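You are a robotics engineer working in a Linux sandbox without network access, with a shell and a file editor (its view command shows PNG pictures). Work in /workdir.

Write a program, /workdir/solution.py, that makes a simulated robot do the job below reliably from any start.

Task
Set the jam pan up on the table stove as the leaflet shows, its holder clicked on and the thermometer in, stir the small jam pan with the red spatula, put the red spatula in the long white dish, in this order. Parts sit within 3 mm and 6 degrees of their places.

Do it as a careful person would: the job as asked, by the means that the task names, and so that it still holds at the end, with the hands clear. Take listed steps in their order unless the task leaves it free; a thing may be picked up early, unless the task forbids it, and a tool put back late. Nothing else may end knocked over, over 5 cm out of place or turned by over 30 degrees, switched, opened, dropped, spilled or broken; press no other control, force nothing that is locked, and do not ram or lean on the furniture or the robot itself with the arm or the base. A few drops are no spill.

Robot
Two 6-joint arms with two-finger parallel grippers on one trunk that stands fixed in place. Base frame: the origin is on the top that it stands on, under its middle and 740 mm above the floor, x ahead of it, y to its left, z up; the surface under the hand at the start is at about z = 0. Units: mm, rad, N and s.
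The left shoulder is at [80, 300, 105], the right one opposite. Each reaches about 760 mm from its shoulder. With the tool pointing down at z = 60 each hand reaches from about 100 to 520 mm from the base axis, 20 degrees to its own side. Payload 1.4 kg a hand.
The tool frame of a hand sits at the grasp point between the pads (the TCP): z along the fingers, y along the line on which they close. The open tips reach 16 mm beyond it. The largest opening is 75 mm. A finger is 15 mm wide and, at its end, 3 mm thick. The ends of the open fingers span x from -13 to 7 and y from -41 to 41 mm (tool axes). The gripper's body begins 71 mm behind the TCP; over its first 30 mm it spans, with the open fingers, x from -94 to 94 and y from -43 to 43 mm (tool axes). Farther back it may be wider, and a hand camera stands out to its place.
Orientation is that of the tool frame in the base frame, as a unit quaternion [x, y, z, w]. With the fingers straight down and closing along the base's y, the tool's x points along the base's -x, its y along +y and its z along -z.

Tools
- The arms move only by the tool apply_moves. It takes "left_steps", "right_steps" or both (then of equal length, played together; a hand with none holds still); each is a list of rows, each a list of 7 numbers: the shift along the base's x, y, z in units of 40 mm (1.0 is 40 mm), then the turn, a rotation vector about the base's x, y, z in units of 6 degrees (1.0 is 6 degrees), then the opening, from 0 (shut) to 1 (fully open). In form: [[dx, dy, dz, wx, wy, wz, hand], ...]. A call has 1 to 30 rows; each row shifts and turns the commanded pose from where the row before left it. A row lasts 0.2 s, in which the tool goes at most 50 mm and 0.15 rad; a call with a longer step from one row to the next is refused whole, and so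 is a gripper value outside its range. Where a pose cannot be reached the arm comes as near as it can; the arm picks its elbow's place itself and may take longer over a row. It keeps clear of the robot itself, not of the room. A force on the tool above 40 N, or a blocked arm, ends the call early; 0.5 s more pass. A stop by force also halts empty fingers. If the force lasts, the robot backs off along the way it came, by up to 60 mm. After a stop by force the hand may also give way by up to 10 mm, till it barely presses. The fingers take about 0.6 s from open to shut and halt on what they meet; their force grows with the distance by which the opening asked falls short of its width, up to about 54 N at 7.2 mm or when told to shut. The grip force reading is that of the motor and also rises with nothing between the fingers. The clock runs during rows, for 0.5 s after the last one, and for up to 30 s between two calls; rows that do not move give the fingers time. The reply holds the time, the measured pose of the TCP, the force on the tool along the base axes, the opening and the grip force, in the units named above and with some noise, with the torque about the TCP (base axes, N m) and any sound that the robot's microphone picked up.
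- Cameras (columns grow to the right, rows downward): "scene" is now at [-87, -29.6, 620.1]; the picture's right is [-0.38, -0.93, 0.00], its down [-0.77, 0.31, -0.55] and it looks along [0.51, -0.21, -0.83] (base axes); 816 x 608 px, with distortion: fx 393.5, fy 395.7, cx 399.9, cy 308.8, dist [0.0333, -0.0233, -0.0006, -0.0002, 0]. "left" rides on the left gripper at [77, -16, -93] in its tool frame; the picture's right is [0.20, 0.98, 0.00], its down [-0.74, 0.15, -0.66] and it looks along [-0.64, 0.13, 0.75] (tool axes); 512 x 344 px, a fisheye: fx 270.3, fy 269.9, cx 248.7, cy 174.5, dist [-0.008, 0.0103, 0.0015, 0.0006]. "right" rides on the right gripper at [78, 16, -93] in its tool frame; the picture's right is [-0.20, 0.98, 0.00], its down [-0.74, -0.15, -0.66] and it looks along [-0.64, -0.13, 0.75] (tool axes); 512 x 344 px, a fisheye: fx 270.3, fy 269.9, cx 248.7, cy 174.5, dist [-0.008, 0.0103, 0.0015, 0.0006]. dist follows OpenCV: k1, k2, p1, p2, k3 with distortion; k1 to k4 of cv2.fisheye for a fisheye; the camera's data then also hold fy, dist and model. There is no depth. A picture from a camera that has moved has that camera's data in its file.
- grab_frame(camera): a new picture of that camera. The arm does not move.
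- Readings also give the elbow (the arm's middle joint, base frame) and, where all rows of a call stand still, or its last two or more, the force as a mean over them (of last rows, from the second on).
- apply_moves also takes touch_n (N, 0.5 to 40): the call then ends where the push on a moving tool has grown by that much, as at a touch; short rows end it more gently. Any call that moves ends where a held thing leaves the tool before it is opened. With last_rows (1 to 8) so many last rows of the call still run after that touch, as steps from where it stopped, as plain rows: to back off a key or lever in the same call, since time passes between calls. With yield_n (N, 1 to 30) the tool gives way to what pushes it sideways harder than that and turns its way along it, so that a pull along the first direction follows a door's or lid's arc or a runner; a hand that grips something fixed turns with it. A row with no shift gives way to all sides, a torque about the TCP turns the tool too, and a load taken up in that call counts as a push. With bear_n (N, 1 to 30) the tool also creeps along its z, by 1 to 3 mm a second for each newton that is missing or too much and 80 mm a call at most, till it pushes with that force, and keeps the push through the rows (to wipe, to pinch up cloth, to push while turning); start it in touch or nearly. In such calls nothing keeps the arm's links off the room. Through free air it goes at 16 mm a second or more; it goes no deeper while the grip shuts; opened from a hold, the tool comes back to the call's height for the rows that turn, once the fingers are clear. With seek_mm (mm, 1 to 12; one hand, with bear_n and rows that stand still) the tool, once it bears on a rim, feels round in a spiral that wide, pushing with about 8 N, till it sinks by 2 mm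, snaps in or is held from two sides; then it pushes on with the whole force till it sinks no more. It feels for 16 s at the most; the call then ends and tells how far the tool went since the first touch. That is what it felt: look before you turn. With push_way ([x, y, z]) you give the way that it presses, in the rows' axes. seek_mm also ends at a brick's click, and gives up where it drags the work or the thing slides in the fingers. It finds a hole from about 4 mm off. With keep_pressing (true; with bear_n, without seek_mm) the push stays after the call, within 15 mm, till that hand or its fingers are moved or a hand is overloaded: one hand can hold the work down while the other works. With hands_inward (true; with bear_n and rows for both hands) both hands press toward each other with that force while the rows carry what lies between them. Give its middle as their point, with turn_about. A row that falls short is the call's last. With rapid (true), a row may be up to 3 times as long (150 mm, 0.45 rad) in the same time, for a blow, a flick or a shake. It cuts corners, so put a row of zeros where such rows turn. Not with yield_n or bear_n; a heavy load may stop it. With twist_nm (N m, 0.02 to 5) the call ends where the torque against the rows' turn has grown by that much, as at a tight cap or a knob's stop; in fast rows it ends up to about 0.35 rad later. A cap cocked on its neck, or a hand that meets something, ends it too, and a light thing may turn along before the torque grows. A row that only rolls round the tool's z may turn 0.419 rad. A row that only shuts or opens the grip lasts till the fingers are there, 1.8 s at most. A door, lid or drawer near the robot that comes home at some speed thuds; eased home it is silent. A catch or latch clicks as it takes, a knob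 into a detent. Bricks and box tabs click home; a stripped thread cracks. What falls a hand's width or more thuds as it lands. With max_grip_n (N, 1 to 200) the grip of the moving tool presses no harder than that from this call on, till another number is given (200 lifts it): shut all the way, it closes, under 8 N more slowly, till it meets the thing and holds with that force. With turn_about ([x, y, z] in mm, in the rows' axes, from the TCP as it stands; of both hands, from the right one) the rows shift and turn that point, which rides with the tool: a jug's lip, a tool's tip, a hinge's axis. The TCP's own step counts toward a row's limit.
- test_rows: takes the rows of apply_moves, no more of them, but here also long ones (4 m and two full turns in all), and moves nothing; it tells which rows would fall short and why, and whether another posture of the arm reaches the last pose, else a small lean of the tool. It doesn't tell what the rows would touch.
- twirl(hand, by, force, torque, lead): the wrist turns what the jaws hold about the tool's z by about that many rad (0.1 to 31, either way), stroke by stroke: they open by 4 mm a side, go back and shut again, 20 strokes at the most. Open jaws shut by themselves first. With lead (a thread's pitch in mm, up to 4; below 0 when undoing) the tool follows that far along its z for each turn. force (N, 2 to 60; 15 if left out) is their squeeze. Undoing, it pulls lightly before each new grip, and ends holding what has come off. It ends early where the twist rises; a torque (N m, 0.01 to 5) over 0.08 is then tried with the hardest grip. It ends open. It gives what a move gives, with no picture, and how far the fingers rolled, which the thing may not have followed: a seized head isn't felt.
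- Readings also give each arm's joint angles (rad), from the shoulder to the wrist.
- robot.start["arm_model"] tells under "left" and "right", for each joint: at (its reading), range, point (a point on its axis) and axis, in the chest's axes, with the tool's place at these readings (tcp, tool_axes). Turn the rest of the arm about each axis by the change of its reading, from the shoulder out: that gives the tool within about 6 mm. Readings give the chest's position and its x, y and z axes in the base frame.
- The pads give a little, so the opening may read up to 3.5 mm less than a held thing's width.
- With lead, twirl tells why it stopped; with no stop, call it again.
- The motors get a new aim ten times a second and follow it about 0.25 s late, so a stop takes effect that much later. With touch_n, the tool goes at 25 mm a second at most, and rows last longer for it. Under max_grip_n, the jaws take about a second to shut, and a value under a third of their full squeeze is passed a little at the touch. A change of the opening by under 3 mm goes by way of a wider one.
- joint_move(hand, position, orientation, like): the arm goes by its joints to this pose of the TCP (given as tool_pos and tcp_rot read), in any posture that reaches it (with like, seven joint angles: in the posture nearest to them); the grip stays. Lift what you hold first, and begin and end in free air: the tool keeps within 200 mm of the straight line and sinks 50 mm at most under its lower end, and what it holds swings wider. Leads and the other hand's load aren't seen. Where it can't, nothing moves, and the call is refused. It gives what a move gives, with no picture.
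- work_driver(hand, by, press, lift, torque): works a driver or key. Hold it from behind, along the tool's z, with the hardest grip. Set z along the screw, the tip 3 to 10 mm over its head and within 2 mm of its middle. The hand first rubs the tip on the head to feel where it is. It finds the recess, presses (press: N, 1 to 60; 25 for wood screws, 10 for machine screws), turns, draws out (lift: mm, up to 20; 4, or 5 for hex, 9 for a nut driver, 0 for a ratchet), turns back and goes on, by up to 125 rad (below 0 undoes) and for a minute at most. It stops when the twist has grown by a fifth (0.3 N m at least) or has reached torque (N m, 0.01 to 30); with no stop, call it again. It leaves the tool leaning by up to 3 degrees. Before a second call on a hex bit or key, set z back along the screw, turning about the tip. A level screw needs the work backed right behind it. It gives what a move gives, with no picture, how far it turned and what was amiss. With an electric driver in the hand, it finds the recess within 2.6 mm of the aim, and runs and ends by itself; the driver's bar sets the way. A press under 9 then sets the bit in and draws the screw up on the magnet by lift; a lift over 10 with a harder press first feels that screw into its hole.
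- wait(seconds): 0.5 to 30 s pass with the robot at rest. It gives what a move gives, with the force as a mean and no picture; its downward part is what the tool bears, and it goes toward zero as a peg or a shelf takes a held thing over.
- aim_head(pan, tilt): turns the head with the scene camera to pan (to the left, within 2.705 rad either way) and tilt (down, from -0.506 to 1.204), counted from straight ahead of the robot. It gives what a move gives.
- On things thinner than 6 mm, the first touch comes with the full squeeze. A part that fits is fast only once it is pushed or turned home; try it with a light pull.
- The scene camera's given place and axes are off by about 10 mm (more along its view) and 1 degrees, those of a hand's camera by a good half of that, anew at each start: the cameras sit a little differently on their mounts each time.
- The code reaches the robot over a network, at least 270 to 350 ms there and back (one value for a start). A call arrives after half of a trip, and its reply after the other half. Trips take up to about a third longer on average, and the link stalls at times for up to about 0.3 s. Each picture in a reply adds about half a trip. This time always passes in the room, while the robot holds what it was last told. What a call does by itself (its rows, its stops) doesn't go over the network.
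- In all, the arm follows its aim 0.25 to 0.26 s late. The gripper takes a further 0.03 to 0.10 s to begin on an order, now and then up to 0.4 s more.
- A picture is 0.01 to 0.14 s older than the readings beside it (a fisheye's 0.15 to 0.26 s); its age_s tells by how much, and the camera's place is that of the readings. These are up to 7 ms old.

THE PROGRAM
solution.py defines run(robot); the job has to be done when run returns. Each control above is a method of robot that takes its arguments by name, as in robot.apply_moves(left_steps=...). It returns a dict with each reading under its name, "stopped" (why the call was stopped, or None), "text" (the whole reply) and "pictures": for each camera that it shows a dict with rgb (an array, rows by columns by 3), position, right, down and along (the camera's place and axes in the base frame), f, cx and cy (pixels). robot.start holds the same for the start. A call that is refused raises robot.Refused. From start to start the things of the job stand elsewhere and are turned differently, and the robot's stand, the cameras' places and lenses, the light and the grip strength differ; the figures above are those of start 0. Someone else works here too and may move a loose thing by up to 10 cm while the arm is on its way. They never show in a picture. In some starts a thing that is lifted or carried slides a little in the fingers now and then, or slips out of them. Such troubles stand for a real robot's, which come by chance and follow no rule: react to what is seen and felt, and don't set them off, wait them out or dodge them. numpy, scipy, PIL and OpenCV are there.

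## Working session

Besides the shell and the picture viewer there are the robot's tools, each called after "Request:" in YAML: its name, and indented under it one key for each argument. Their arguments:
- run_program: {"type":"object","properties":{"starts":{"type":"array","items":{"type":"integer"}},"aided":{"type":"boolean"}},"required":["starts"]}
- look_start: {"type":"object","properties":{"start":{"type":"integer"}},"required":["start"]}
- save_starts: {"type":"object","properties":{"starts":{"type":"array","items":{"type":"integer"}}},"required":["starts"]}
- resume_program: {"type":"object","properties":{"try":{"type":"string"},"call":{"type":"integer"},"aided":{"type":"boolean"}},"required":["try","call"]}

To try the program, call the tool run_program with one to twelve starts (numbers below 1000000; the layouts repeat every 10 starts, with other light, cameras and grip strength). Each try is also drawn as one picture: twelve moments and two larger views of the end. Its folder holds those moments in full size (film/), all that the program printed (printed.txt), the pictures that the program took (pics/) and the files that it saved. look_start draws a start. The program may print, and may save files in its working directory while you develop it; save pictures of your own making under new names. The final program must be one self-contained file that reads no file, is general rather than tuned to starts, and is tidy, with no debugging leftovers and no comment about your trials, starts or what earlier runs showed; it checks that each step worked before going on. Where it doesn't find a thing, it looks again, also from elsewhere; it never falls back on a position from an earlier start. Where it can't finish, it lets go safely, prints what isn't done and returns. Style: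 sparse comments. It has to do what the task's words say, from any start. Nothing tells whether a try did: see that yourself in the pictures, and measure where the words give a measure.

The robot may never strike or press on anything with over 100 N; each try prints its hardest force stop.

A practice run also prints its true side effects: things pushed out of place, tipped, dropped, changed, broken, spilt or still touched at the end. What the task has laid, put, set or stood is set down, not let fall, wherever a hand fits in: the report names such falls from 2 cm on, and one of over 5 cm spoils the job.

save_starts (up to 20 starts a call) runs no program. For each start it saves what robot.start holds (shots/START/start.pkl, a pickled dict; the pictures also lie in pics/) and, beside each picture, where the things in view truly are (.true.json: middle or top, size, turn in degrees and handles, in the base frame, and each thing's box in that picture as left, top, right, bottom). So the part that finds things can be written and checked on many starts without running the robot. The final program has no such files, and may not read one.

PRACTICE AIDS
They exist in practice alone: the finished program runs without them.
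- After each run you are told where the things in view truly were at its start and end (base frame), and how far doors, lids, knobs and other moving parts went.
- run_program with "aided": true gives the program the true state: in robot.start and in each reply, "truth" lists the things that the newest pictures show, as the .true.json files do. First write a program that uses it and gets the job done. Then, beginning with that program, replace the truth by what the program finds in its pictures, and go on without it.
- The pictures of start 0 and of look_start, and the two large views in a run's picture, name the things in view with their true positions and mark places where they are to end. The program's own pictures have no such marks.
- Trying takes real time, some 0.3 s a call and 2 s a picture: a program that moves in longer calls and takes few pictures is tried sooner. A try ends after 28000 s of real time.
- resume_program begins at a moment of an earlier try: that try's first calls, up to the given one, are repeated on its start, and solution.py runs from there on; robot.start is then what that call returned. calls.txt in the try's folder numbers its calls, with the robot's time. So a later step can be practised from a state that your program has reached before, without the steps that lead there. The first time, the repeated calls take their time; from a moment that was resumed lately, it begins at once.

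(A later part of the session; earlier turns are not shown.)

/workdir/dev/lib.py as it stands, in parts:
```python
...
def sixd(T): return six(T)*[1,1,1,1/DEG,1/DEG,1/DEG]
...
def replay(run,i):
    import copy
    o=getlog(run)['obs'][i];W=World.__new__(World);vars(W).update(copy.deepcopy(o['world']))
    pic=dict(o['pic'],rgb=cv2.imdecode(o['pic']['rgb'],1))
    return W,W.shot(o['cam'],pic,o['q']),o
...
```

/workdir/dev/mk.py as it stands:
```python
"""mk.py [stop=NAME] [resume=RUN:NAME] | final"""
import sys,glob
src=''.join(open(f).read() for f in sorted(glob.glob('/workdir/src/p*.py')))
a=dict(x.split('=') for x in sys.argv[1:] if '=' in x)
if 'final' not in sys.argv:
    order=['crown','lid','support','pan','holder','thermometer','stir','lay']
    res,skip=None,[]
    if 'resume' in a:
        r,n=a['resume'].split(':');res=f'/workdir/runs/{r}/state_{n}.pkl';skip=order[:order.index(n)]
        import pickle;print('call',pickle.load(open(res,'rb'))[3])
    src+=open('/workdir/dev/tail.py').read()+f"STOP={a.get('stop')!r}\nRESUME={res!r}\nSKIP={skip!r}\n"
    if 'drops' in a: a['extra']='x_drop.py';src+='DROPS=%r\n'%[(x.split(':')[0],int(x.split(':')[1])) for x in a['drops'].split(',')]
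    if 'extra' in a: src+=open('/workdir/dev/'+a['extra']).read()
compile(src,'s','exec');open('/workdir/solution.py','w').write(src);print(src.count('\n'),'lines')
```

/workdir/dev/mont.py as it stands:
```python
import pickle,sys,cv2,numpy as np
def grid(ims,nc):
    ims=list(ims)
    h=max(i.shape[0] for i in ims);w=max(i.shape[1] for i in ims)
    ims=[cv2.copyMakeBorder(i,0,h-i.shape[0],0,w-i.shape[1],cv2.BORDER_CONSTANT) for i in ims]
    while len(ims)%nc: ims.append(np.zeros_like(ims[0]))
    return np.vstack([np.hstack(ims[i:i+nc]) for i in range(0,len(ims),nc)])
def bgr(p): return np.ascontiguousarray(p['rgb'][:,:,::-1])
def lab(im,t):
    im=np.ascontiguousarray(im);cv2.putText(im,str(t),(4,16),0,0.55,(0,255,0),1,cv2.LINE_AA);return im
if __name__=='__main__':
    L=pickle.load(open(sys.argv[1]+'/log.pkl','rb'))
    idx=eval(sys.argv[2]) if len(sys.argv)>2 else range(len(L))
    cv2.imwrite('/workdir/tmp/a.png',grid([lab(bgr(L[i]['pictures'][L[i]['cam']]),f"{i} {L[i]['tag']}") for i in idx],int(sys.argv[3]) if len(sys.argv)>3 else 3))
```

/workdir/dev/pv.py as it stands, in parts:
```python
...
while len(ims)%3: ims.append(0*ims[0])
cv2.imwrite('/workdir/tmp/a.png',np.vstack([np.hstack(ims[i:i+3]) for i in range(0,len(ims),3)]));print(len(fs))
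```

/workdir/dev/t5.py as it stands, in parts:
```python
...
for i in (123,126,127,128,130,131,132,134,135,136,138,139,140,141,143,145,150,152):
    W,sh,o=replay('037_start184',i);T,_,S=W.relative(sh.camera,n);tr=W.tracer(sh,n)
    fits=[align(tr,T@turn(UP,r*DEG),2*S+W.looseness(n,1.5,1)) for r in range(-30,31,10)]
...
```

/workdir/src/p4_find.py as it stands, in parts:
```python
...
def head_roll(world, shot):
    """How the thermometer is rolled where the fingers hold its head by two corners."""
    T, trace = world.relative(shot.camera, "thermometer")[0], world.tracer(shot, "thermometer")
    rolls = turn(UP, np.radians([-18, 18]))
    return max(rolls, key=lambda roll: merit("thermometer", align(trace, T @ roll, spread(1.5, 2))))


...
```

```bash
cd /workdir/dev; cat tail.py | head -120; cat x_drop.py; sed -n 30,80p lib.py
```

```text
# ---- development harness ----
import pickle, copy, time, traceback, sys, os
np.set_printoptions(precision=1, suppress=True, linewidth=200)
TRUE={'stove':('table stove',[0,-6,35.5]),'crown':('brass burner crown',[0,0,8]),'lid':('small burner lid',[0,0,8]),'support':('pan support',[0,0,21.5]),
   'pan':('small jam pan',[0,3.2,37.5]),'holder':('thermometer holder',[0,0,16]),'thermometer':('sugar thermometer',[0,0,102.5]),'spatula':('red spatula',[0,0,125])}
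def sixd(T): return six(T)*[1,1,1,1/DEG,1/DEG,1/DEG]
class Spy:
    def __init__(s, robot):
        s.r, s.start, s.Refused, s.n, s.t, s.truth = robot, robot.start, robot.Refused, 0, 0, {}
    def __getattr__(s, name):
        def call(**k):
            s.n += 1
            r = getattr(s.r, name)(**k)
            s.t = r.get('time', s.t)
            if name == 'grab_frame':
                s.truth.update({t['name']: t for t in r.get('truth', [])})
            else:
                s.reply = r
                odd = [l for l in r['text'].split('\n') if l.split(':')[0] not in KNOWN and 'joints allow' not in l and 'mean force' not in l and 'so far' not in l]
                if odd or r['stopped']: say('  TEXT', r['stopped'], ' | '.join(odd)[:400])
            return r
        return call
KNOWN = set()
LOG = {'obs': [], 'drive': []}
def say(*a): print('%d %.0f' % (SPY.n, SPY.t), *a, flush=True)
def hook(cls, name):
    def deco(f):
        old = getattr(cls, name)
        setattr(cls, name, lambda self, *a, **k: f(old, self, *a, **k))
    return deco
@hook(World, 'shot')
def _(old, W, camera, picture, q=None):
    LOG['obs'].append(dict(n=SPY.n, cam=camera, world=copy.deepcopy(W), truth=list(SPY.truth.values()), q=q, pic=dict(picture, rgb=cv2.imencode('.png', picture['rgb'])[1])))
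    return old(W, camera, picture, q)
@hook(World, 'observe')
def _(old, W, shot, names=None):
    before = {n: W.relative(shot.camera, n)[0] for n in W.things()}
    seen = old(W, shot, names)
    if names and len(names) < 9:
        LOG['obs'][-1]['names'] = list(names)
        say('    see#%d' % (len(LOG['obs']) - 1), shot.camera[:-7], *['%s %.2f/%.2f d%.1f' % (n[:5], merit(n, seen[n]), seen[n].share, apart(before[n], W.relative(shot.camera, n)[0], MESH[n].skin)) if n in seen else n[:5] + ' --' for n in dict.fromkeys(names)])
    return seen
@hook(Arm, 'drive')
def _(old, A, postures, free):
    lead = A.lead.copy()
    old(A, postures, free)
    W, h = A.world, A.hand
    say('    go', h[0], len(postures), W[h][:3, 3].round(), 'off', (W[h] - W.tool(h, postures[-1]))[:3, 3], 'F', np.round(SPY.reply[h + '_force']), 'op', W.opening[h])
@hook(Arm, 'grip')
def _(old, A, *a):
    old(A, *a); say('   grip', A.hand, a, A.world.opening[A.hand], SPY.reply[A.hand + '_finger_force'])
@hook(Planner, 'plan')
def _(old, P, name, *a):
    r = old(P, name, *a); say('PLAN', name, r[:3]); return r
@hook(Cook, 'steer')
def _(old, C, hand, target, *a, **k):
    n = SPY.n
    try: return old(C, hand, target, *a, **k)
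    finally: say('  steer', SPY.n - n, 'calls', sixd(inv(C.world[hand]) @ target()))
def save_state(C, tag):
    if os.path.exists('state_%s.pkl' % tag): return
    arms = {h: {k: v for k, v in vars(a).items() if k not in ('robot', 'arms')} for h, a in C.arms.items()}
    pickle.dump((C.world.__dict__, {k: v for k, v in vars(C.planner).items() if k in ('first', 'unknown')}, {h: {k: v for k, v in a.items() if k != 'world'} for h, a in arms.items()}, SPY.n, SPY.first), open('state_%s.pkl' % tag, 'wb'))
    say('STATE', tag, 'cpu %.0f' % time.process_time())
@hook(Cook, 'fit')
def _(old, C, name):
    if name in SKIP: return
    save_state(C, name)
    if name == STOP: raise KeyboardInterrupt
    old(C, name)
for _n in ('stir', 'lay'):
    @hook(Cook, _n)
    def _(old, C, name=_n):
        if name in SKIP: return
        save_state(C, name)
        if name == STOP: raise KeyboardInterrupt
        old(C)
def true_seat(n):
    b = SEATS[n].base
    if TRUE[n][0] not in SPY.truth: return ''
    A, B = SPY.truth[TRUE[n][0]], SPY.truth[TRUE[b][0]]
    d = rot([0, 0, -B['yaw'] * DEG]) @ (np.array(A['centre']) - B['centre'])
    return 'TRUE %s yaw %.0f tilt %.0f' % (d[:2] + TRUE[b][1][:2] - TRUE[n][1][:2] - SEATS[n].poses[0][:2, 3], wrap((A['yaw'] - B['yaw']) * DEG) / DEG, A['tilt']) + ' z %s' % A['foot_top_z']
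@hook(Cook, 'seated')
def _(old, C, n, *a):
    r = old(C, n, *a); W, s = C.world, SEATS[n]
    if W.parent[n] == s.base and LOG.get('last') != (n, SPY.n):
        LOG['last'] = n, SPY.n
        e = min((C.misfit(n, p) for p in W[s.base] @ s.poses), key=lambda e: norm(e[3:])); R = W[s.base][:3, :3]
        say(' SEATED', n, r, e[:3] @ R, e[3:] @ R / DEG, true_seat(n))
    return r
@hook(Cook, 'check_pan')
def _(old, C, *a):
    if 'holder' not in SKIP or a: old(C, *a)
@hook(Cook, 'recover')
def _(old, C, trouble):
    say('TROUBLE', trouble)
    if not isinstance(trouble, Trouble): traceback.print_exception(trouble, file=sys.stdout)
    old(C, trouble)
@hook(Cook, 'search')
def _(old, C, name):
    old(C, name); say('FOUND', name, sixd(C.world[name]))
@hook(Cook, 'survey')
def _(old, C):
    if not RESUME: return old(C)
    w, p, arms, SPY.n, _ = STATE
    vars(C.world).update(w); vars(C.planner).update(p); C.planner.map_room()
    for h in SIDE: vars(C.arms[h]).update(arms[h])
real_run = run
def run(robot):
    global SPY, STATE
    SPY = Spy(robot)
    if RESUME:
        STATE = pickle.load(open(RESUME, 'rb')); SPY.start = STATE[-1]
    SPY.first = SPY.start
    KNOWN.update(SPY.start)
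    try: real_run(SPY)
    except KeyboardInterrupt: pass
DROPS=dict(DROPS)
@hook(Cook,'take')
def _(old,C,name,hand,k):
    W=C.world;free=not W.holder_of(name);old(C,name,hand,k)
    if free and W.holder_of(name) and DROPS.get(name,0)>0:
        XR=np.random.default_rng(int(abs(W.q[hand]).sum()*1e5))
        DROPS[name]-=1;A=C.arms[hand];far=XR.random()<.6 and name!='pan'
        d=unit((W.middle('stove')-W.middle(name))[:2])*XR.uniform(0,70)+XR.normal(0,12,2)
        with suppress(Trouble): A.glide(shift(*d*far,XR.uniform(-5,10)+25*far)@W[hand],.5)
        A.grip(W.opening[hand]+6);raise Trouble('INJECTED '+name)
@hook(Cook,'search')
def _(old,C,name):
    t0=time.process_time()
    try: old(C,name)
    finally:
        t=SPY.truth.get(TRUE.get(name,[0])[0]);W=C.world
        if t and name in W.local: say('FOUND?',W.middle(name).round(),'tilt %.0f'%(np.arccos(W[name][2,2]*.9999)/DEG),'TRUE',t['centre'],t['yaw'],t['tilt'],t['foot_top_z'],'cpu %.0f'%(time.process_time()-t0))
    X=xf(T,np.array([P],float))[0];uv=shot.lens(X);r=rad*shot.f[0]/norm(X)
    k=size/(2*r)*(-1 if shot.fisheye else 1);A=np.array([[k,0,size/2-k*uv[0]],[0,k,size/2-k*uv[1]]])
    im=cv2.warpAffine(rgb_of(shot),A,(size,size),flags=cv2.INTER_CUBIC)
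    for u in (o.uv if o else []): cv2.circle(im,tuple(((A[:,:2]@u+A[:,2])*16).astype(int)),12,(0,255,0),-1,cv2.LINE_AA,4)
    return im
def show(im,name='a'): cv2.imwrite(f'/workdir/tmp/{name}.png',im)
def load(run):
    L=pickle.load(open(f'/workdir/runs/{run}/log.pkl','rb'))
    st=int(run.split('start')[1]);s=pickle.load(open(f'/workdir/shots/{st}/start.pkl','rb'))
    O={}
    for l in L: O.update(truth_poses(l.get('truth',[])))
    return s,L,O
_logs={}
def getlog(run):
    run=glob.glob(f'/workdir/runs/{run}*')[0] if not os.path.exists(f'/workdir/runs/{run}') else f'/workdir/runs/{run}'
    if run not in _logs: _logs.clear();_logs[run]=pickle.load(open(run+'/log.pkl','rb'))
    return _logs[run]
def replay(run,i):
    import copy
    o=getlog(run)['obs'][i];W=World.__new__(World);vars(W).update(copy.deepcopy(o['world']))
    pic=dict(o['pic'],rgb=cv2.imdecode(o['pic']['rgb'],1))
    return W,W.shot(o['cam'],pic,o['q']),o
def planner_at(run,i):
    W=replay(run,i)[0];P=Planner(W);st=pickle.load(open(glob.glob(f'/workdir/runs/{run}/state_crown.pkl')[0],'rb'));vars(P).update(st[1]);P.map_room();return W,P
```

```bash
cd /workdir/dev; grep -h "grip .* (0, 25)" ../runs/0{2[2-9],3*}*/printed.txt | awk '{print $(NF-1)}' | awk '$1>25&&$1<35{printf "%.1f\n",$1}' | sort -n | uniq -c | awk '{printf "%s:%s ",$2,$1}'; echo; cat > t6.py <<'E'
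from lib import *
for i in (123,126,127,128,130,131,132):
    W,sh,o=replay('037_start184',i)
    print(i,o['cam'],W.parent['thermometer'],W.opening,sixd(head_roll(W,sh))[5])
E
python t6.py; python mk.py final; awk 'length>120{print FILENAME": "FNR}' ../src/*
```

```text
26.8:1 27.1:1 27.3:9 27.4:9 27.5:17 27.6:13 27.7:9 27.8:4 28.1:1 28.3:1 29.3:1 29.4:7 29.5:8 29.6:11 29.7:14 29.8:4 30.4:1 31.0:1 31.3:2 31.6:1 
123 right right {'left': 75.1, 'right': 31.0} -18.000000000000004
126 right None {'left': 75.1, 'right': 74.8} -18.000000000000004
127 right None {'left': 75.1, 'right': 50.8} -18.000000000000004
128 right None {'left': 75.1, 'right': 50.8} -18.000000000000004
130 right right {'left': 75.1, 'right': 31.3} -18.000000000000004
131 left right {'left': 51.0, 'right': 31.3} -18.000000000000004
132 left right {'left': 51.0, 'right': 31.3} 18.000000000000004
2070 lines
```

Request:
run_program:
  starts: [190,191,192,193,194,195,196,197,198,199]

```text
start 190: the program ran to its end; ended at 834 s after 463 calls; force stops 0; side effects: none; picture: runs/038_start190/film.png
truly, at the start (base frame, mm): table stove middle [329.0, -255.0, 36.0], turned 99.0 degrees; brass burner crown middle [354.0, -507.0, 18.0], turned -18.0 degrees; small burner lid middle [449.0, -503.0, 20.0], turned -178.0 degrees; pan support middle [218.0, 33.0, 32.0], turned -51.0 degrees; small jam pan middle [471.0, 72.0, 48.0], turned -91.0 degrees; sugar thermometer middle [368.0, -687.0, 28.0], turned -88.0 degrees; thermometer holder middle [246.0, -511.0, 40.0], turned -88.0 degrees; red spatula middle [358.0, -602.0, 28.0], turned -88.0 degrees; stove dish top [595.0, -630.0, 4.0], turned -90.0 degrees; blue t-shirt middle [354.0, 310.0, 32.0], its own corners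 (two of the hem, then the upper outer ends) [[350.0, 389.0, 1.0], [358.0, 317.0, 1.0], [256.0, 261.0, 1.0], [431.0, 365.0, 1.0]], the middle of its top edge [332.0, 226.0, 5.0], 20% lying open; tool board middle [367.0, -587.0, 20.0], turned -88.0 degrees; green jar cloth middle [628.0, 315.0, 15.0], its own corners [[594.0, 358.0, 3.0], [609.0, 224.0, 35.0], [683.0, 219.0, 10.0], [699.0, 363.0, 1.0]], 39% lying open; pan board middle [379.0, 49.0, 5.0], turned -91.0 degrees; checked tea towel middle [330.0, -828.0, 26.0], its own corners [[342.0, -760.0, 1.0], [235.0, -794.0, 1.0], [270.0, -888.0, 1.0], [355.0, -780.0, 38.0]], 21% lying open
truly, at the end (base frame, mm): table stove middle [329.0, -255.0, 36.0], turned 99.0 degrees; pan support middle [322.0, -256.0, 78.0], turned -171.0 degrees; small jam pan middle [320.0, -257.0, 130.0], turned 100.0 degrees; sugar thermometer middle [262.0, -267.0, 199.0], turned -79.0 degrees; thermometer holder middle [256.0, -268.0, 167.0], turned 100.0 degrees; red spatula middle [598.0, -630.0, 9.0], turned -179.0 degrees; stove dish top [595.0, -630.0, 4.0], turned -90.0 degrees; pan board middle [379.0, 49.0, 5.0], turned -91.0 degrees; blue t-shirt middle [354.0, 310.0, 32.0], its own corners (two of the hem, then the upper outer ends) [[350.0, 389.0, 1.0], [358.0, 317.0, 1.0], [256.0, 261.0, 1.0], [431.0, 365.0, 1.0]], the middle of its top edge [332.0, 226.0, 5.0], 20% lying open; tool board middle [367.0, -587.0, 20.0], turned -88.0 degrees; table stove leaflet middle [670.0, -255.0, 133.0], turned -90.0 degrees; green jar cloth middle [628.0, 315.0, 15.0], its own corners [[594.0, 358.0, 3.0], [609.0, 224.0, 35.0], [683.0, 219.0, 10.0], [699.0, 363.0, 1.0]], 39% lying open
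Done: the stove is set up, the jam is stirred and the spatula lies in the dish.

start 191: the program ran to its end; ended at 570 s after 294 calls; force stops 0; side effects: none; picture: runs/038_start191/film.png
truly, at the start (base frame, mm): table stove middle [273.0, 44.0, 36.0], turned 166.0 degrees; brass burner crown middle [347.0, -210.0, 18.0], turned -17.0 degrees; small burner lid middle [442.0, -206.0, 20.0], turned -177.0 degrees; pan support middle [257.0, 362.0, 32.0], turned 128.0 degrees; small jam pan middle [481.0, 385.0, 48.0], turned -90.0 degrees; sugar thermometer middle [362.0, -390.0, 28.0], turned -87.0 degrees; thermometer holder middle [239.0, -215.0, 40.0], turned -87.0 degrees; red spatula middle [351.0, -305.0, 28.0], turned -87.0 degrees; stove dish top [595.0, -330.0, 4.0], turned -90.0 degrees; tool board middle [360.0, -290.0, 20.0], turned -87.0 degrees; pan board middle [390.0, 360.0, 5.0], turned -90.0 degrees; long white dish middle [595.0, -330.0, 8.0], turned -90.0 degrees; checked tea towel middle [330.0, -528.0, 26.0], its own corners [[342.0, -460.0, 1.0], [235.0, -494.0, 1.0], [270.0, -588.0, 1.0], [355.0, -480.0, 38.0]], 21% lying open; blue t-shirt middle [354.0, 610.0, 32.0], its own corners (two of the hem, then the upper outer ends) [[350.0, 689.0, 1.0], [358.0, 617.0, 1.0], [256.0, 561.0, 1.0], [431.0, 665.0, 1.0]], the middle of its top edge [332.0, 526.0, 5.0], 20% lying open; table stove leaflet middle [670.0, 45.0, 133.0], turned -90.0 degrees; green jar cloth middle [628.0, 615.0, 15.0], its own corners [[594.0, 658.0, 3.0], [609.0, 524.0, 35.0], [683.0, 519.0, 10.0], [699.0, 663.0, 1.0]], 39% lying open
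truly, at the end (base frame, mm): table stove middle [273.0, 44.0, 36.0], turned 166.0 degrees; pan support middle [271.0, 37.0, 78.0], turned 76.0 degrees; small jam pan middle [272.0, 34.0, 130.0], turned 166.0 degrees; sugar thermometer middle [259.0, -23.0, 199.0], turned -14.0 degrees; thermometer holder middle [257.0, -29.0, 167.0], turned 166.0 degrees; red spatula middle [596.0, -329.0, 9.0], turned 0.0 degrees; stove dish top [595.0, -330.0, 4.0], turned -90.0 degrees; pan board middle [390.0, 360.0, 5.0], turned -90.0 degrees; tool board middle [360.0, -290.0, 20.0], turned -87.0 degrees; blue t-shirt middle [354.0, 610.0, 32.0], its own corners (two of the hem, then the upper outer ends) [[350.0, 689.0, 1.0], [358.0, 617.0, 1.0], [256.0, 561.0, 1.0], [431.0, 665.0, 1.0]], the middle of its top edge [332.0, 526.0, 5.0], 20% lying open
Done: the stove is set up, the jam is stirred and the spatula lies in the dish.

start 192: the program ran to its end; ended at 726 s after 357 calls; force stops 0; side effects: none; picture: runs/038_start192/film.png
truly, at the start (base frame, mm): table stove middle [310.0, -268.0, 36.0], turned 170.0 degrees; brass burner crown middle [361.0, -506.0, 18.0], turned -19.0 degrees; small burner lid middle [456.0, -505.0, 20.0], turned -179.0 degrees; pan support middle [229.0, 80.0, 32.0], turned -77.0 degrees; small jam pan middle [455.0, 82.0, 48.0], turned -92.0 degrees; sugar thermometer middle [371.0, -686.0, 28.0], turned -89.0 degrees; thermometer holder middle [253.0, -508.0, 40.0], turned -89.0 degrees; red spatula middle [363.0, -601.0, 28.0], turned -89.0 degrees; blue t-shirt middle [354.0, 310.0, 32.0], its own corners (two of the hem, then the upper outer ends) [[350.0, 389.0, 1.0], [358.0, 317.0, 1.0],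 [256.0, 261.0, 1.0], [431.0, 365.0, 1.0]], the middle of its top edge [332.0, 226.0, 5.0], 20% lying open; green jar cloth middle [628.0, 315.0, 15.0], its own corners [[594.0, 358.0, 3.0], [609.0, 224.0, 35.0], [683.0, 219.0, 10.0], [699.0, 363.0, 1.0]], 39% lying open; pan board middle [363.0, 59.0, 5.0], turned -92.0 degrees; table stove leaflet middle [670.0, -255.0, 133.0], turned -90.0 degrees; tool board middle [372.0, -586.0, 20.0], turned -89.0 degrees; long white dish middle [595.0, -630.0, 8.0], turned -90.0 degrees
truly, at the end (base frame, mm): table stove middle [310.0, -268.0, 36.0], turned 170.0 degrees; pan support middle [309.0, -274.0, 78.0], turned -100.0 degrees; small jam pan middle [309.0, -278.0, 130.0], turned 171.0 degrees; sugar thermometer middle [300.0, -337.0, 199.0], turned 170.0 degrees; thermometer holder middle [298.0, -341.0, 167.0], turned 171.0 degrees; red spatula middle [596.0, -628.0, 9.0], turned -180.0 degrees; stove dish top [595.0, -630.0, 4.0], turned -90.0 degrees; tool board middle [372.0, -586.0, 20.0], turned -89.0 degrees; pan board middle [363.0, 60.0, 5.0], turned -92.0 degrees; checked tea towel middle [330.0, -828.0, 26.0], its own corners [[342.0, -760.0, 1.0], [235.0, -794.0, 1.0], [270.0, -888.0, 1.0], [355.0, -780.0, 38.0]], 21% lying open; long white dish middle [595.0, -630.0, 8.0], turned -90.0 degrees; blue t-shirt middle [354.0, 310.0, 32.0], its own corners (two of the hem, then the upper outer ends) [[350.0, 389.0, 1.0], [358.0, 317.0, 1.0], [256.0, 261.0, 1.0], [431.0, 365.0, 1.0]], the middle of its top edge [332.0, 226.0, 5.0], 20% lying open
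Done: the stove is set up, the jam is stirred and the spatula lies in the dish.

start 193: the program ran to its end; ended at 630 s after 357 calls; force stops 0; side effects: none; picture: runs/038_start193/film.png
truly, at the start (base frame, mm): table stove middle [254.0, 44.0, 36.0], turned 174.0 degrees; brass burner crown middle [355.0, -200.0, 18.0], turned -20.0 degrees; small burner lid middle [450.0, -201.0, 20.0], turned 180.0 degrees; pan support middle [300.0, 322.0, 32.0], turned -91.0 degrees; small jam pan middle [476.0, 386.0, 48.0], turned -91.0 degrees; sugar thermometer middle [362.0, -380.0, 28.0], turned -90.0 degrees; thermometer holder middle [247.0, -200.0, 40.0], turned -90.0 degrees; red spatula middle [354.0, -295.0, 28.0], turned -90.0 degrees; stove dish top [595.0, -330.0, 4.0], turned -90.0 degrees; tool board middle [364.0, -280.0, 20.0], turned -90.0 degrees; pan board middle [385.0, 363.0, 5.0], turned -91.0 degrees; long white dish middle [595.0, -330.0, 8.0], turned -90.0 degrees; checked tea towel middle [330.0, -528.0, 26.0], its own corners [[342.0, -460.0, 1.0], [235.0, -494.0, 1.0], [270.0, -588.0, 1.0], [355.0, -480.0, 38.0]], 21% lying open; blue t-shirt middle [354.0, 610.0, 32.0], its own corners (two of the hem, then the upper outer ends) [[350.0, 689.0, 1.0], [358.0, 617.0, 1.0], [256.0, 561.0, 1.0], [431.0, 665.0, 1.0]], the middle of its top edge [332.0, 526.0, 5.0], 20% lying open; table stove leaflet middle [670.0, 45.0, 133.0], turned -90.0 degrees; green jar cloth middle [628.0, 615.0, 15.0], its own corners [[594.0, 658.0, 3.0], [609.0, 524.0, 35.0], [683.0, 519.0, 10.0], [699.0, 663.0, 1.0]], 39% lying open
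truly, at the end (base frame, mm): table stove middle [254.0, 44.0, 36.0], turned 174.0 degrees; brass burner crown middle [253.0, 38.0, 64.0], turned 173.0 degrees; pan support middle [252.0, 38.0, 78.0], turned -96.0 degrees; small jam pan middle [253.0, 35.0, 130.0], turned 173.0 degrees; sugar thermometer middle [247.0, -23.0, 199.0], turned -8.0 degrees; thermometer holder middle [245.0, -29.0, 167.0], turned 174.0 degrees; red spatula middle [595.0, -328.0, 9.0], turned 0.0 degrees; stove dish top [595.0, -330.0, 4.0], turned -90.0 degrees; tool board middle [364.0, -280.0, 20.0], turned -90.0 degrees; pan board middle [385.0, 363.0, 5.0], turned -91.0 degrees; checked tea towel middle [330.0, -528.0, 26.0], its own corners [[342.0, -460.0, 1.0], [235.0, -494.0, 1.0], [270.0, -588.0, 1.0], [355.0, -480.0, 38.0]], 21% lying open; gift board middle [455.0, 230.0, 765.0], turned 0.0 degrees
Done: the stove is set up, the jam is stirred and the spatula lies in the dish.

start 194: the program ran to its end; ended at 697 s after 377 calls; force stops 0; side effects: none; picture: runs/038_start194/film.png
truly, at the start (base frame, mm): table stove middle [383.0, -242.0, 36.0], turned -75.0 degrees; brass burner crown middle [363.0, -504.0, 18.0], turned -19.0 degrees; small burner lid middle [458.0, -503.0, 20.0], turned -179.0 degrees; pan support middle [253.0, 75.0, 32.0], turned 9.0 degrees; small jam pan middle [481.0, 85.0, 48.0], turned -90.0 degrees; sugar thermometer middle [372.0, -684.0, 28.0], turned -89.0 degrees; thermometer holder middle [255.0, -505.0, 40.0], turned -89.0 degrees; red spatula middle [364.0, -599.0, 28.0], turned -89.0 degrees; stove dish top [595.0, -630.0, 4.0], turned -90.0 degrees; blue t-shirt middle [353.0, 310.0, 32.0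], its own corners (two of the hem, then the upper outer ends) [[350.0, 389.0, 1.0], [358.0, 317.0, 1.0], [256.0, 261.0, 1.0], [431.0, 365.0, 1.0]], the middle of its top edge [332.0, 226.0, 5.0], 20% lying open; tool board middle [374.0, -584.0, 20.0], turned -89.0 degrees; green jar cloth middle [628.0, 315.0, 15.0], its own corners [[594.0, 358.0, 3.0], [609.0, 224.0, 35.0], [683.0, 219.0, 10.0], [699.0, 363.0, 1.0]], 39% lying open; pan board middle [390.0, 60.0, 5.0], turned -90.0 degrees; checked tea towel middle [330.0, -828.0, 26.0], its own corners [[342.0, -760.0, 1.0], [235.0, -794.0, 1.0], [270.0, -888.0, 1.0], [355.0, -780.0, 38.0]], 21% lying open
truly, at the end (base frame, mm): table stove middle [383.0, -242.0, 36.0], turned -75.0 degrees; pan support middle [390.0, -240.0, 78.0], turned -75.0 degrees; small jam pan middle [394.0, -239.0, 130.0], turned -74.0 degrees; sugar thermometer middle [451.0, -223.0, 199.0], turned -74.0 degrees; thermometer holder middle [456.0, -221.0, 167.0], turned -74.0 degrees; red spatula middle [605.0, -634.0, 9.0], turned -3.0 degrees; stove dish top [595.0, -630.0, 4.0], turned -90.0 degrees; pan board middle [390.0, 60.0, 5.0], turned -90.0 degrees; blue t-shirt middle [354.0, 310.0, 32.0], its own corners (two of the hem, then the upper outer ends) [[350.0, 389.0, 1.0], [358.0, 317.0, 1.0], [256.0, 261.0, 1.0], [431.0, 365.0, 1.0]], the middle of its top edge [332.0, 226.0, 5.0], 20% lying open; tool board middle [374.0, -584.0, 20.0], turned -89.0 degrees; green jar cloth middle [628.0, 315.0, 15.0], its own corners [[594.0, 358.0, 3.0], [609.0, 224.0, 35.0], [683.0, 219.0, 10.0], [699.0, 363.0, 1.0]], 39% lying open
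Done: the stove is set up, the jam is stirred and the spatula lies in the dish.

start 195: the program ran to its end; ended at 616 s after 331 calls; force stops 0; side effects: none; picture: runs/038_start195/film.png
truly, at the start (base frame, mm): table stove middle [274.0, 56.0, 36.0], turned 92.0 degrees; brass burner crown middle [346.0, -202.0, 18.0], turned -18.0 degrees; small burner lid middle [441.0, -198.0, 20.0], turned -178.0 degrees; pan support middle [301.0, 314.0, 32.0], turned -92.0 degrees; small jam pan middle [478.0, 377.0, 48.0], turned -92.0 degrees; sugar thermometer middle [360.0, -381.0, 28.0], turned -88.0 degrees; thermometer holder middle [238.0, -206.0, 40.0], turned -88.0 degrees; red spatula middle [349.0, -297.0, 28.0], turned -88.0 degrees; stove dish top [595.0, -330.0, 4.0], turned -90.0 degrees; tool board middle [359.0, -281.0, 20.0], turned -88.0 degrees; pan board middle [386.0, 354.0, 5.0], turned -92.0 degrees; long white dish middle [595.0, -330.0, 8.0], turned -90.0 degrees; checked tea towel middle [330.0, -528.0, 26.0], its own corners [[342.0, -460.0, 1.0], [235.0, -494.0, 1.0], [270.0, -588.0, 1.0], [355.0, -480.0, 38.0]], 21% lying open; blue t-shirt middle [354.0, 610.0, 32.0], its own corners (two of the hem, then the upper outer ends) [[350.0, 689.0, 1.0], [358.0, 617.0, 1.0], [256.0, 561.0, 1.0], [431.0, 665.0, 1.0]], the middle of its top edge [332.0, 526.0, 5.0], 20% lying open; table stove leaflet middle [670.0, 45.0, 133.0], turned -90.0 degrees; green jar cloth middle [628.0, 615.0, 15.0], its own corners [[594.0, 658.0, 3.0], [609.0, 524.0, 35.0], [683.0, 519.0, 10.0], [699.0, 663.0, 1.0]], 39% lying open
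truly, at the end (base frame, mm): table stove middle [274.0, 56.0, 36.0], turned 92.0 degrees; brass burner crown middle [268.0, 56.0, 64.0], turned 92.0 degrees; pan support middle [269.0, 56.0, 78.0], turned -88.0 degrees; small jam pan middle [264.0, 56.0, 130.0], turned 92.0 degrees; sugar thermometer middle [205.0, 54.0, 199.0], turned -89.0 degrees; thermometer holder middle [199.0, 54.0, 167.0], turned 91.0 degrees; red spatula middle [599.0, -330.0, 9.0], turned 180.0 degrees; stove dish top [595.0, -330.0, 4.0], turned -90.0 degrees; pan board middle [386.0, 354.0, 5.0], turned -92.0 degrees; tool board middle [359.0, -281.0, 20.0], turned -88.0 degrees; blue t-shirt middle [354.0, 610.0, 32.0], its own corners (two of the hem, then the upper outer ends) [[350.0, 689.0, 1.0], [358.0, 617.0, 1.0], [256.0, 561.0, 1.0], [431.0, 665.0, 1.0]], the middle of its top edge [332.0, 526.0, 5.0], 20% lying open; checked tea towel middle [330.0, -528.0, 26.0], its own corners [[342.0, -460.0, 1.0], [235.0, -494.0, 1.0], [270.0, -588.0, 1.0], [355.0, -480.0, 38.0]], 21% lying open
Done: the stove is set up, the jam is stirred and the spatula lies in the dish.

start 196: the program ran to its end; ended at 753 s after 393 calls; force stops 0; side effects: none; picture: runs/038_start196/film.png
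truly, at the start (base frame, mm): table stove middle [385.0, -279.0, 36.0], turned -81.0 degrees; brass burner crown middle [357.0, -496.0, 18.0], turned -22.0 degrees; small burner lid middle [452.0, -499.0, 20.0], turned 178.0 degrees; pan support middle [249.0, 91.0, 32.0], turned 14.0 degrees; small jam pan middle [481.0, 85.0, 48.0], turned -90.0 degrees; sugar thermometer middle [358.0, -676.0, 28.0], turned -92.0 degrees; thermometer holder middle [249.0, -493.0, 40.0], turned -92.0 degrees; red spatula middle [354.0, -591.0, 28.0], turned -92.0 degrees; stove dish top [595.0, -630.0, 4.0], turned -90.0 degrees; blue t-shirt middle [353.0, 310.0, 32.0], its own corners (two of the hem, then the upper outer ends) [[350.0, 389.0, 1.0], [358.0, 317.0, 1.0], [256.0, 261.0, 1.0], [431.0, 365.0, 1.0]], the middle of its top edge [332.0, 226.0, 5.0], 20% lying open; tool board middle [364.0, -576.0, 20.0], turned -92.0 degrees; green jar cloth middle [628.0, 315.0, 15.0], its own corners [[594.0, 358.0, 3.0], [609.0, 224.0, 35.0], [683.0, 219.0, 10.0], [699.0, 363.0, 1.0]], 39% lying open; pan board middle [390.0, 60.0, 5.0], turned -90.0 degrees; checked tea towel middle [330.0, -828.0, 26.0], its own corners [[342.0, -760.0, 1.0], [235.0, -794.0, 1.0], [270.0, -888.0, 1.0], [355.0, -780.0, 38.0]], 21% lying open
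truly, at the end (base frame, mm): table stove middle [385.0, -279.0, 36.0], turned -81.0 degrees; pan support middle [392.0, -280.0, 78.0], turned -81.0 degrees; small jam pan middle [395.0, -279.0, 130.0], turned -82.0 degrees; sugar thermometer middle [454.0, -271.0, 199.0], turned -83.0 degrees; thermometer holder middle [459.0, -270.0, 167.0], turned -82.0 degrees; red spatula middle [599.0, -630.0, 9.0], turned -1.0 degrees; stove dish top [595.0, -630.0, 4.0], turned -90.0 degrees; pan board middle [390.0, 60.0, 5.0], turned -90.0 degrees; blue t-shirt middle [354.0, 310.0, 32.0], its own corners (two of the hem, then the upper outer ends) [[350.0, 389.0, 1.0], [358.0, 317.0, 1.0], [256.0, 261.0, 1.0], [431.0, 365.0, 1.0]], the middle of its top edge [332.0, 226.0, 5.0], 20% lying open; tool board middle [364.0, -576.0, 20.0], turned -92.0 degrees
Done: the stove is set up, the jam is stirred and the spatula lies in the dish.

start 197: the program ran to its end; ended at 705 s after 366 calls; force stops 0; side effects: none; picture: runs/038_start197/film.png
truly, at the start (base frame, mm): table stove middle [408.0, -271.0, 36.0], turned 99.0 degrees; brass burner crown middle [350.0, -506.0, 18.0], turned -25.0 degrees; small burner lid middle [445.0, -515.0, 20.0], turned 175.0 degrees; pan support middle [219.0, 59.0, 32.0], turned -104.0 degrees; small jam pan middle [489.0, 52.0, 48.0], turned 176.0 degrees; sugar thermometer middle [341.0, -686.0, 28.0], turned -95.0 degrees; thermometer holder middle [243.0, -496.0, 40.0], turned -95.0 degrees; red spatula middle [342.0, -601.0, 28.0], turned -95.0 degrees; stove dish top [595.0, -630.0, 4.0], turned -90.0 degrees; blue t-shirt middle [354.0, 310.0, 32.0], its own corners (two of the hem, then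 the upper outer ends) [[350.0, 389.0, 1.0], [358.0, 317.0, 1.0], [256.0, 261.0, 1.0], [431.0, 365.0, 1.0]], the middle of its top edge [332.0, 226.0, 5.0], 20% lying open; tool board middle [353.0, -587.0, 20.0], turned -95.0 degrees; green jar cloth middle [628.0, 315.0, 15.0], its own corners [[594.0, 358.0, 3.0], [609.0, 224.0, 35.0], [683.0, 219.0, 10.0], [699.0, 363.0, 1.0]], 39% lying open; pan board middle [368.0, 58.0, 5.0], turned -92.0 degrees; checked tea towel middle [330.0, -828.0, 26.0], its own corners [[342.0, -760.0, 1.0], [235.0, -794.0, 1.0], [270.0, -888.0, 1.0], [355.0, -780.0, 38.0]], 21% lying open
truly, at the end (base frame, mm): table stove middle [408.0, -271.0, 36.0], turned 99.0 degrees; pan support middle [402.0, -271.0, 78.0], turned -171.0 degrees; small jam pan middle [399.0, -272.0, 130.0], turned 97.0 degrees; sugar thermometer middle [341.0, -279.0, 199.0], turned -82.0 degrees; thermometer holder middle [335.0, -279.0, 167.0], turned 97.0 degrees; red spatula middle [599.0, -630.0, 9.0], turned -2.0 degrees; stove dish top [595.0, -630.0, 4.0], turned -90.0 degrees; tool board middle [353.0, -587.0, 20.0], turned -95.0 degrees; pan board middle [368.0, 57.0, 5.0], turned -92.0 degrees; blue t-shirt middle [354.0, 310.0, 32.0], its own corners (two of the hem, then the upper outer ends) [[350.0, 389.0, 1.0], [358.0, 317.0, 1.0], [256.0, 261.0, 1.0], [431.0, 365.0, 1.0]], the middle of its top edge [332.0, 226.0, 5.0], 20% lying open; green jar cloth middle [628.0, 315.0, 15.0], its own corners [[594.0, 358.0, 3.0], [609.0, 224.0, 35.0], [683.0, 219.0, 10.0], [699.0, 363.0, 1.0]], 39% lying open
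Done: the stove is set up, the jam is stirred and the spatula lies in the dish.

start 198: the program ran to its end; ended at 758 s after 399 calls; force stops 0; side effects: none; picture: runs/038_start198/film.png
truly, at the start (base frame, mm): table stove middle [305.0, -264.0, 36.0], turned 15.0 degrees; brass burner crown middle [365.0, -495.0, 18.0], turned -20.0 degrees; small burner lid middle [460.0, -495.0, 20.0], turned 180.0 degrees; pan support middle [244.0, 44.0, 32.0], turned -110.0 degrees; small jam pan middle [454.0, 80.0, 48.0], turned -91.0 degrees; sugar thermometer middle [373.0, -675.0, 28.0], turned -90.0 degrees; thermometer holder middle [257.0, -495.0, 40.0], turned -90.0 degrees; red spatula middle [365.0, -590.0, 28.0], turned -90.0 degrees; stove dish top [595.0, -630.0, 4.0], turned -90.0 degrees; blue t-shirt middle [354.0, 310.0, 32.0], its own corners (two of the hem, then the upper outer ends) [[350.0, 389.0, 1.0], [358.0, 317.0, 1.0], [256.0, 261.0, 1.0], [431.0, 365.0, 1.0]], the middle of its top edge [332.0, 226.0, 5.0], 20% lying open; tool board middle [375.0, -575.0, 20.0], turned -90.0 degrees; green jar cloth middle [628.0, 315.0, 15.0], its own corners [[594.0, 358.0, 3.0], [609.0, 224.0, 35.0], [683.0, 219.0, 10.0], [699.0, 363.0, 1.0]], 39% lying open; pan board middle [363.0, 57.0, 5.0], turned -91.0 degrees; checked tea towel middle [330.0, -828.0, 26.0], its own corners [[342.0, -760.0, 1.0], [235.0, -794.0, 1.0], [270.0, -888.0, 1.0], [355.0, -780.0, 38.0]], 21% lying open
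truly, at the end (base frame, mm): table stove middle [305.0, -264.0, 36.0], turned 15.0 degrees; pan support middle [303.0, -258.0, 78.0], turned -165.0 degrees; small jam pan middle [301.0, -255.0, 130.0], turned 14.0 degrees; sugar thermometer middle [286.0, -199.0, 199.0], turned 13.0 degrees; thermometer holder middle [285.0, -192.0, 167.0], turned 14.0 degrees; red spatula middle [597.0, -628.0, 9.0], turned 2.0 degrees; stove dish top [595.0, -630.0, 4.0], turned -90.0 degrees; blue t-shirt middle [354.0, 310.0, 32.0], its own corners (two of the hem, then the upper outer ends) [[350.0, 389.0, 1.0], [358.0, 317.0, 1.0], [256.0, 261.0, 1.0], [431.0, 365.0, 1.0]], the middle of its top edge [332.0, 226.0, 5.0], 20% lying open; pan board middle [363.0, 57.0, 5.0], turned -91.0 degrees; green jar cloth middle [628.0, 315.0, 15.0], its own corners [[594.0, 358.0, 3.0], [609.0, 224.0, 35.0], [683.0, 219.0, 10.0], [699.0, 363.0, 1.0]], 39% lying open
Done: the stove is set up, the jam is stirred and the spatula lies in the dish.

start 199: the program ran to its end; ended at 773 s after 398 calls; force stops 0; side effects: none; picture: runs/038_start199/film.png
truly, at the start (base frame, mm): table stove middle [376.0, -256.0, 36.0], turned -97.0 degrees; brass burner crown middle [365.0, -495.0, 18.0], turned -20.0 degrees; small burner lid middle [460.0, -495.0, 20.0], turned 180.0 degrees; pan support middle [241.0, 77.0, 32.0], turned -157.0 degrees; small jam pan middle [468.0, 75.0, 48.0], turned -91.0 degrees; sugar thermometer middle [373.0, -675.0, 28.0], turned -90.0 degrees; thermometer holder middle [257.0, -495.0, 40.0], turned -90.0 degrees; red spatula middle [365.0, -590.0, 28.0], turned -90.0 degrees; stove dish top [595.0, -630.0, 4.0], turned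 -90.0 degrees; blue t-shirt middle [353.0, 310.0, 32.0], its own corners (two of the hem, then the upper outer ends) [[350.0, 389.0, 1.0], [358.0, 317.0, 1.0], [256.0, 261.0, 1.0], [431.0, 365.0, 1.0]], the middle of its top edge [332.0, 226.0, 5.0], 20% lying open; green jar cloth middle [628.0, 315.0, 15.0], its own corners [[594.0, 358.0, 3.0], [609.0, 224.0, 35.0], [683.0, 219.0, 10.0], [699.0, 363.0, 1.0]], 39% lying open; pan board middle [376.0, 51.0, 5.0], turned -91.0 degrees; table stove leaflet middle [670.0, -227.0, 133.0], turned -89.0 degrees; tool board middle [375.0, -575.0, 20.0], turned -90.0 degrees; long white dish middle [595.0, -630.0, 8.0], turned -90.0 degrees
truly, at the end (base frame, mm): table stove middle [376.0, -256.0, 36.0], turned -97.0 degrees; brass burner crown middle [381.0, -257.0, 64.0], turned -97.0 degrees; pan support middle [383.0, -257.0, 78.0], turned 173.0 degrees; small jam pan middle [385.0, -255.0, 130.0], turned -96.0 degrees; sugar thermometer middle [445.0, -261.0, 199.0], turned -97.0 degrees; thermometer holder middle [449.0, -262.0, 167.0], turned -96.0 degrees; red spatula middle [597.0, -630.0, 9.0], turned 0.0 degrees; stove dish top [595.0, -630.0, 4.0], turned -90.0 degrees; tool board middle [375.0, -575.0, 20.0], turned -90.0 degrees; blue t-shirt middle [354.0, 310.0, 32.0], its own corners (two of the hem, then the upper outer ends) [[350.0, 389.0, 1.0], [358.0, 317.0, 1.0], [256.0, 261.0, 1.0], [431.0, 365.0, 1.0]], the middle of its top edge [332.0, 226.0, 5.0], 20% lying open; pan board middle [376.0, 51.0, 5.0], turned -91.0 degrees; green jar cloth middle [628.0, 315.0, 15.0], its own corners [[594.0, 358.0, 3.0], [609.0, 224.0, 35.0], [683.0, 219.0, 10.0], [699.0, 363.0, 1.0]], 39% lying open; checked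 tea towel middle [330.0, -828.0, 26.0], its own corners [[342.0, -760.0, 1.0], [235.0, -794.0, 1.0], [270.0, -888.0, 1.0], [355.0, -780.0, 38.0]], 21% lying open; long white dish middle [595.0, -630.0, 8.0], turned -90.0 degrees
Done: the stove is set up, the jam is stirred and the spatula lies in the dish.
```

View /workdir/runs/038_start190/film.png

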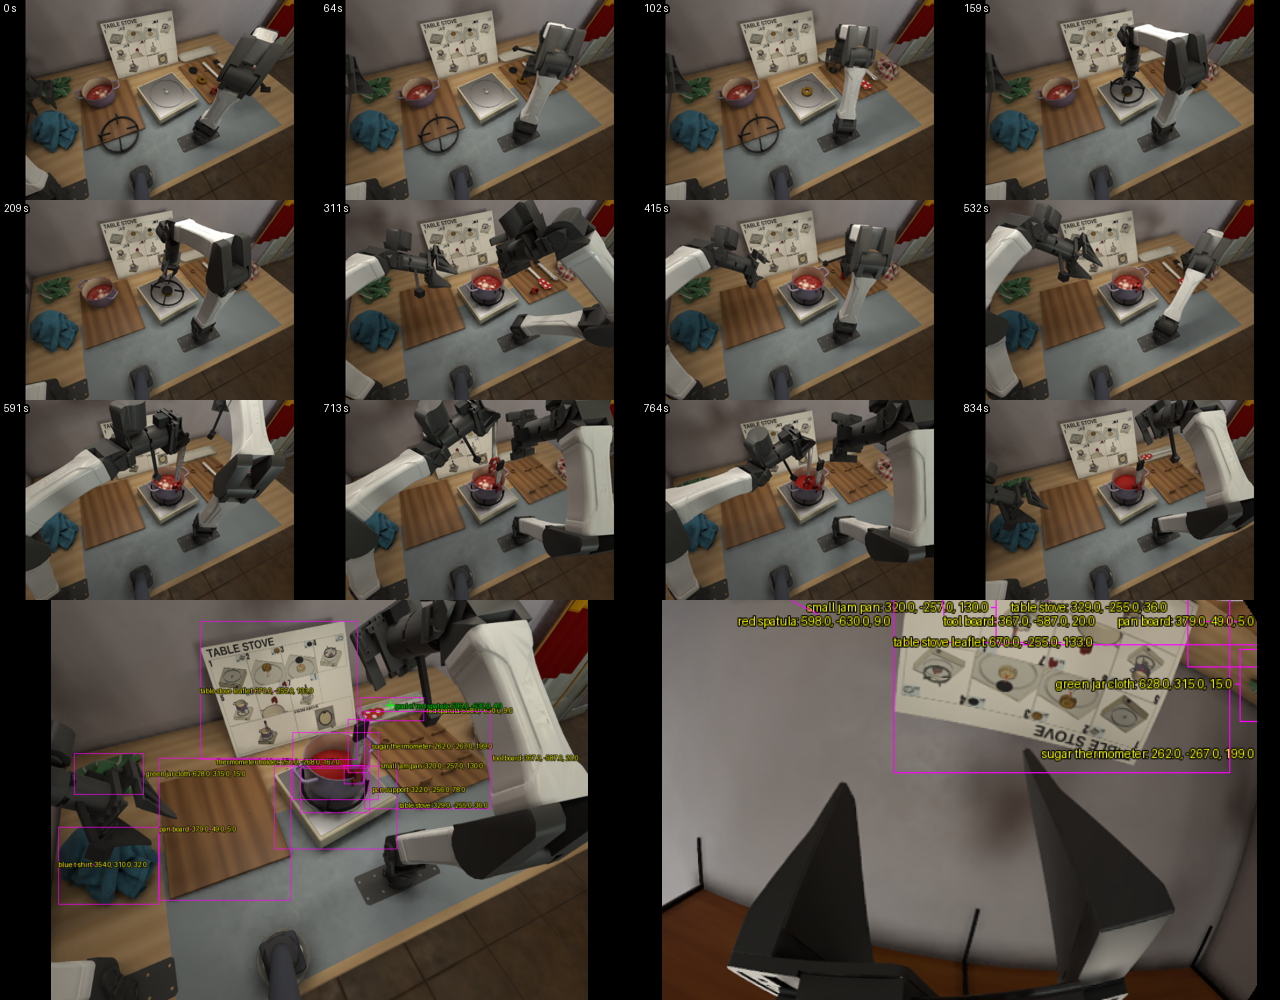

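```bash
cd /workdir; cp solution.py dev/final_b.py; ls runs/038_start190 runs/038_start190/film; df -h /workdir | tail -1; head -5 runs/038_start190/calls.txt
```

```text
runs/038_start190:
calls.txt
film
film.png
pics
printed.txt
solution.py

runs/038_start190/film:
00_0s.png
01_64s.png
02_102s.png
03_159s.png
04_209s.png
05_311s.png
06_415s.png
07_532s.png
08_591s.png
09_713s.png
10_764s.png
11_834s.png
/dev/vda        252G   18G   64G  22% /
1 1.5 s apply_moves
2 3.1 s apply_moves
3 5.8 s apply_moves
4 8.6 s apply_moves
5 8.9 s grab_frame
```

```bash
cd /workdir/dev; cat > ends.py <<'E'
import cv2,glob,sys,numpy as np
ims=[]
for d in sorted(glob.glob('/workdir/runs/%s*'%sys.argv[1])):
    im=cv2.imread(sorted(glob.glob(d+'/film/*'))[-1]);h,w=im.shape[:2]
    im=cv2.resize(im[int(.05*h):int(.65*h),int(.25*w):int(.85*w)],(360,270));cv2.putText(im,d.split('start')[1],(4,18),0,.6,(0,255,255),2);ims.append(im)
while len(ims)%4: ims.append(0*ims[0])
cv2.imwrite('/workdir/tmp/a.png',np.vstack([np.hstack(ims[i:i+4]) for i in range(0,len(ims),4)]))
E
python ends.py 038
```

```text
(no output)
```

View /workdir/tmp/a.png

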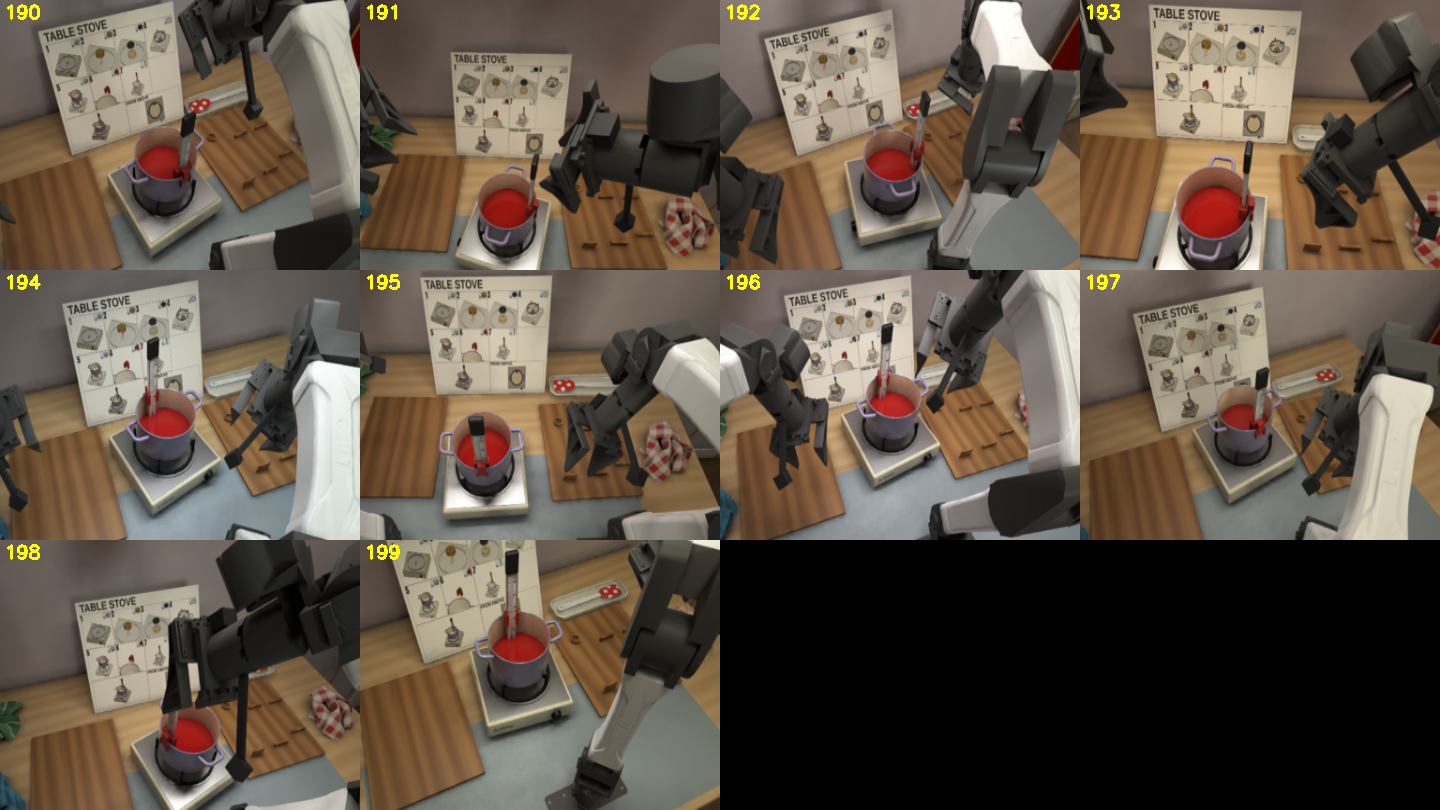

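```bash
cd /workdir/dev; python mk.py
```

```text
2197 lines
```

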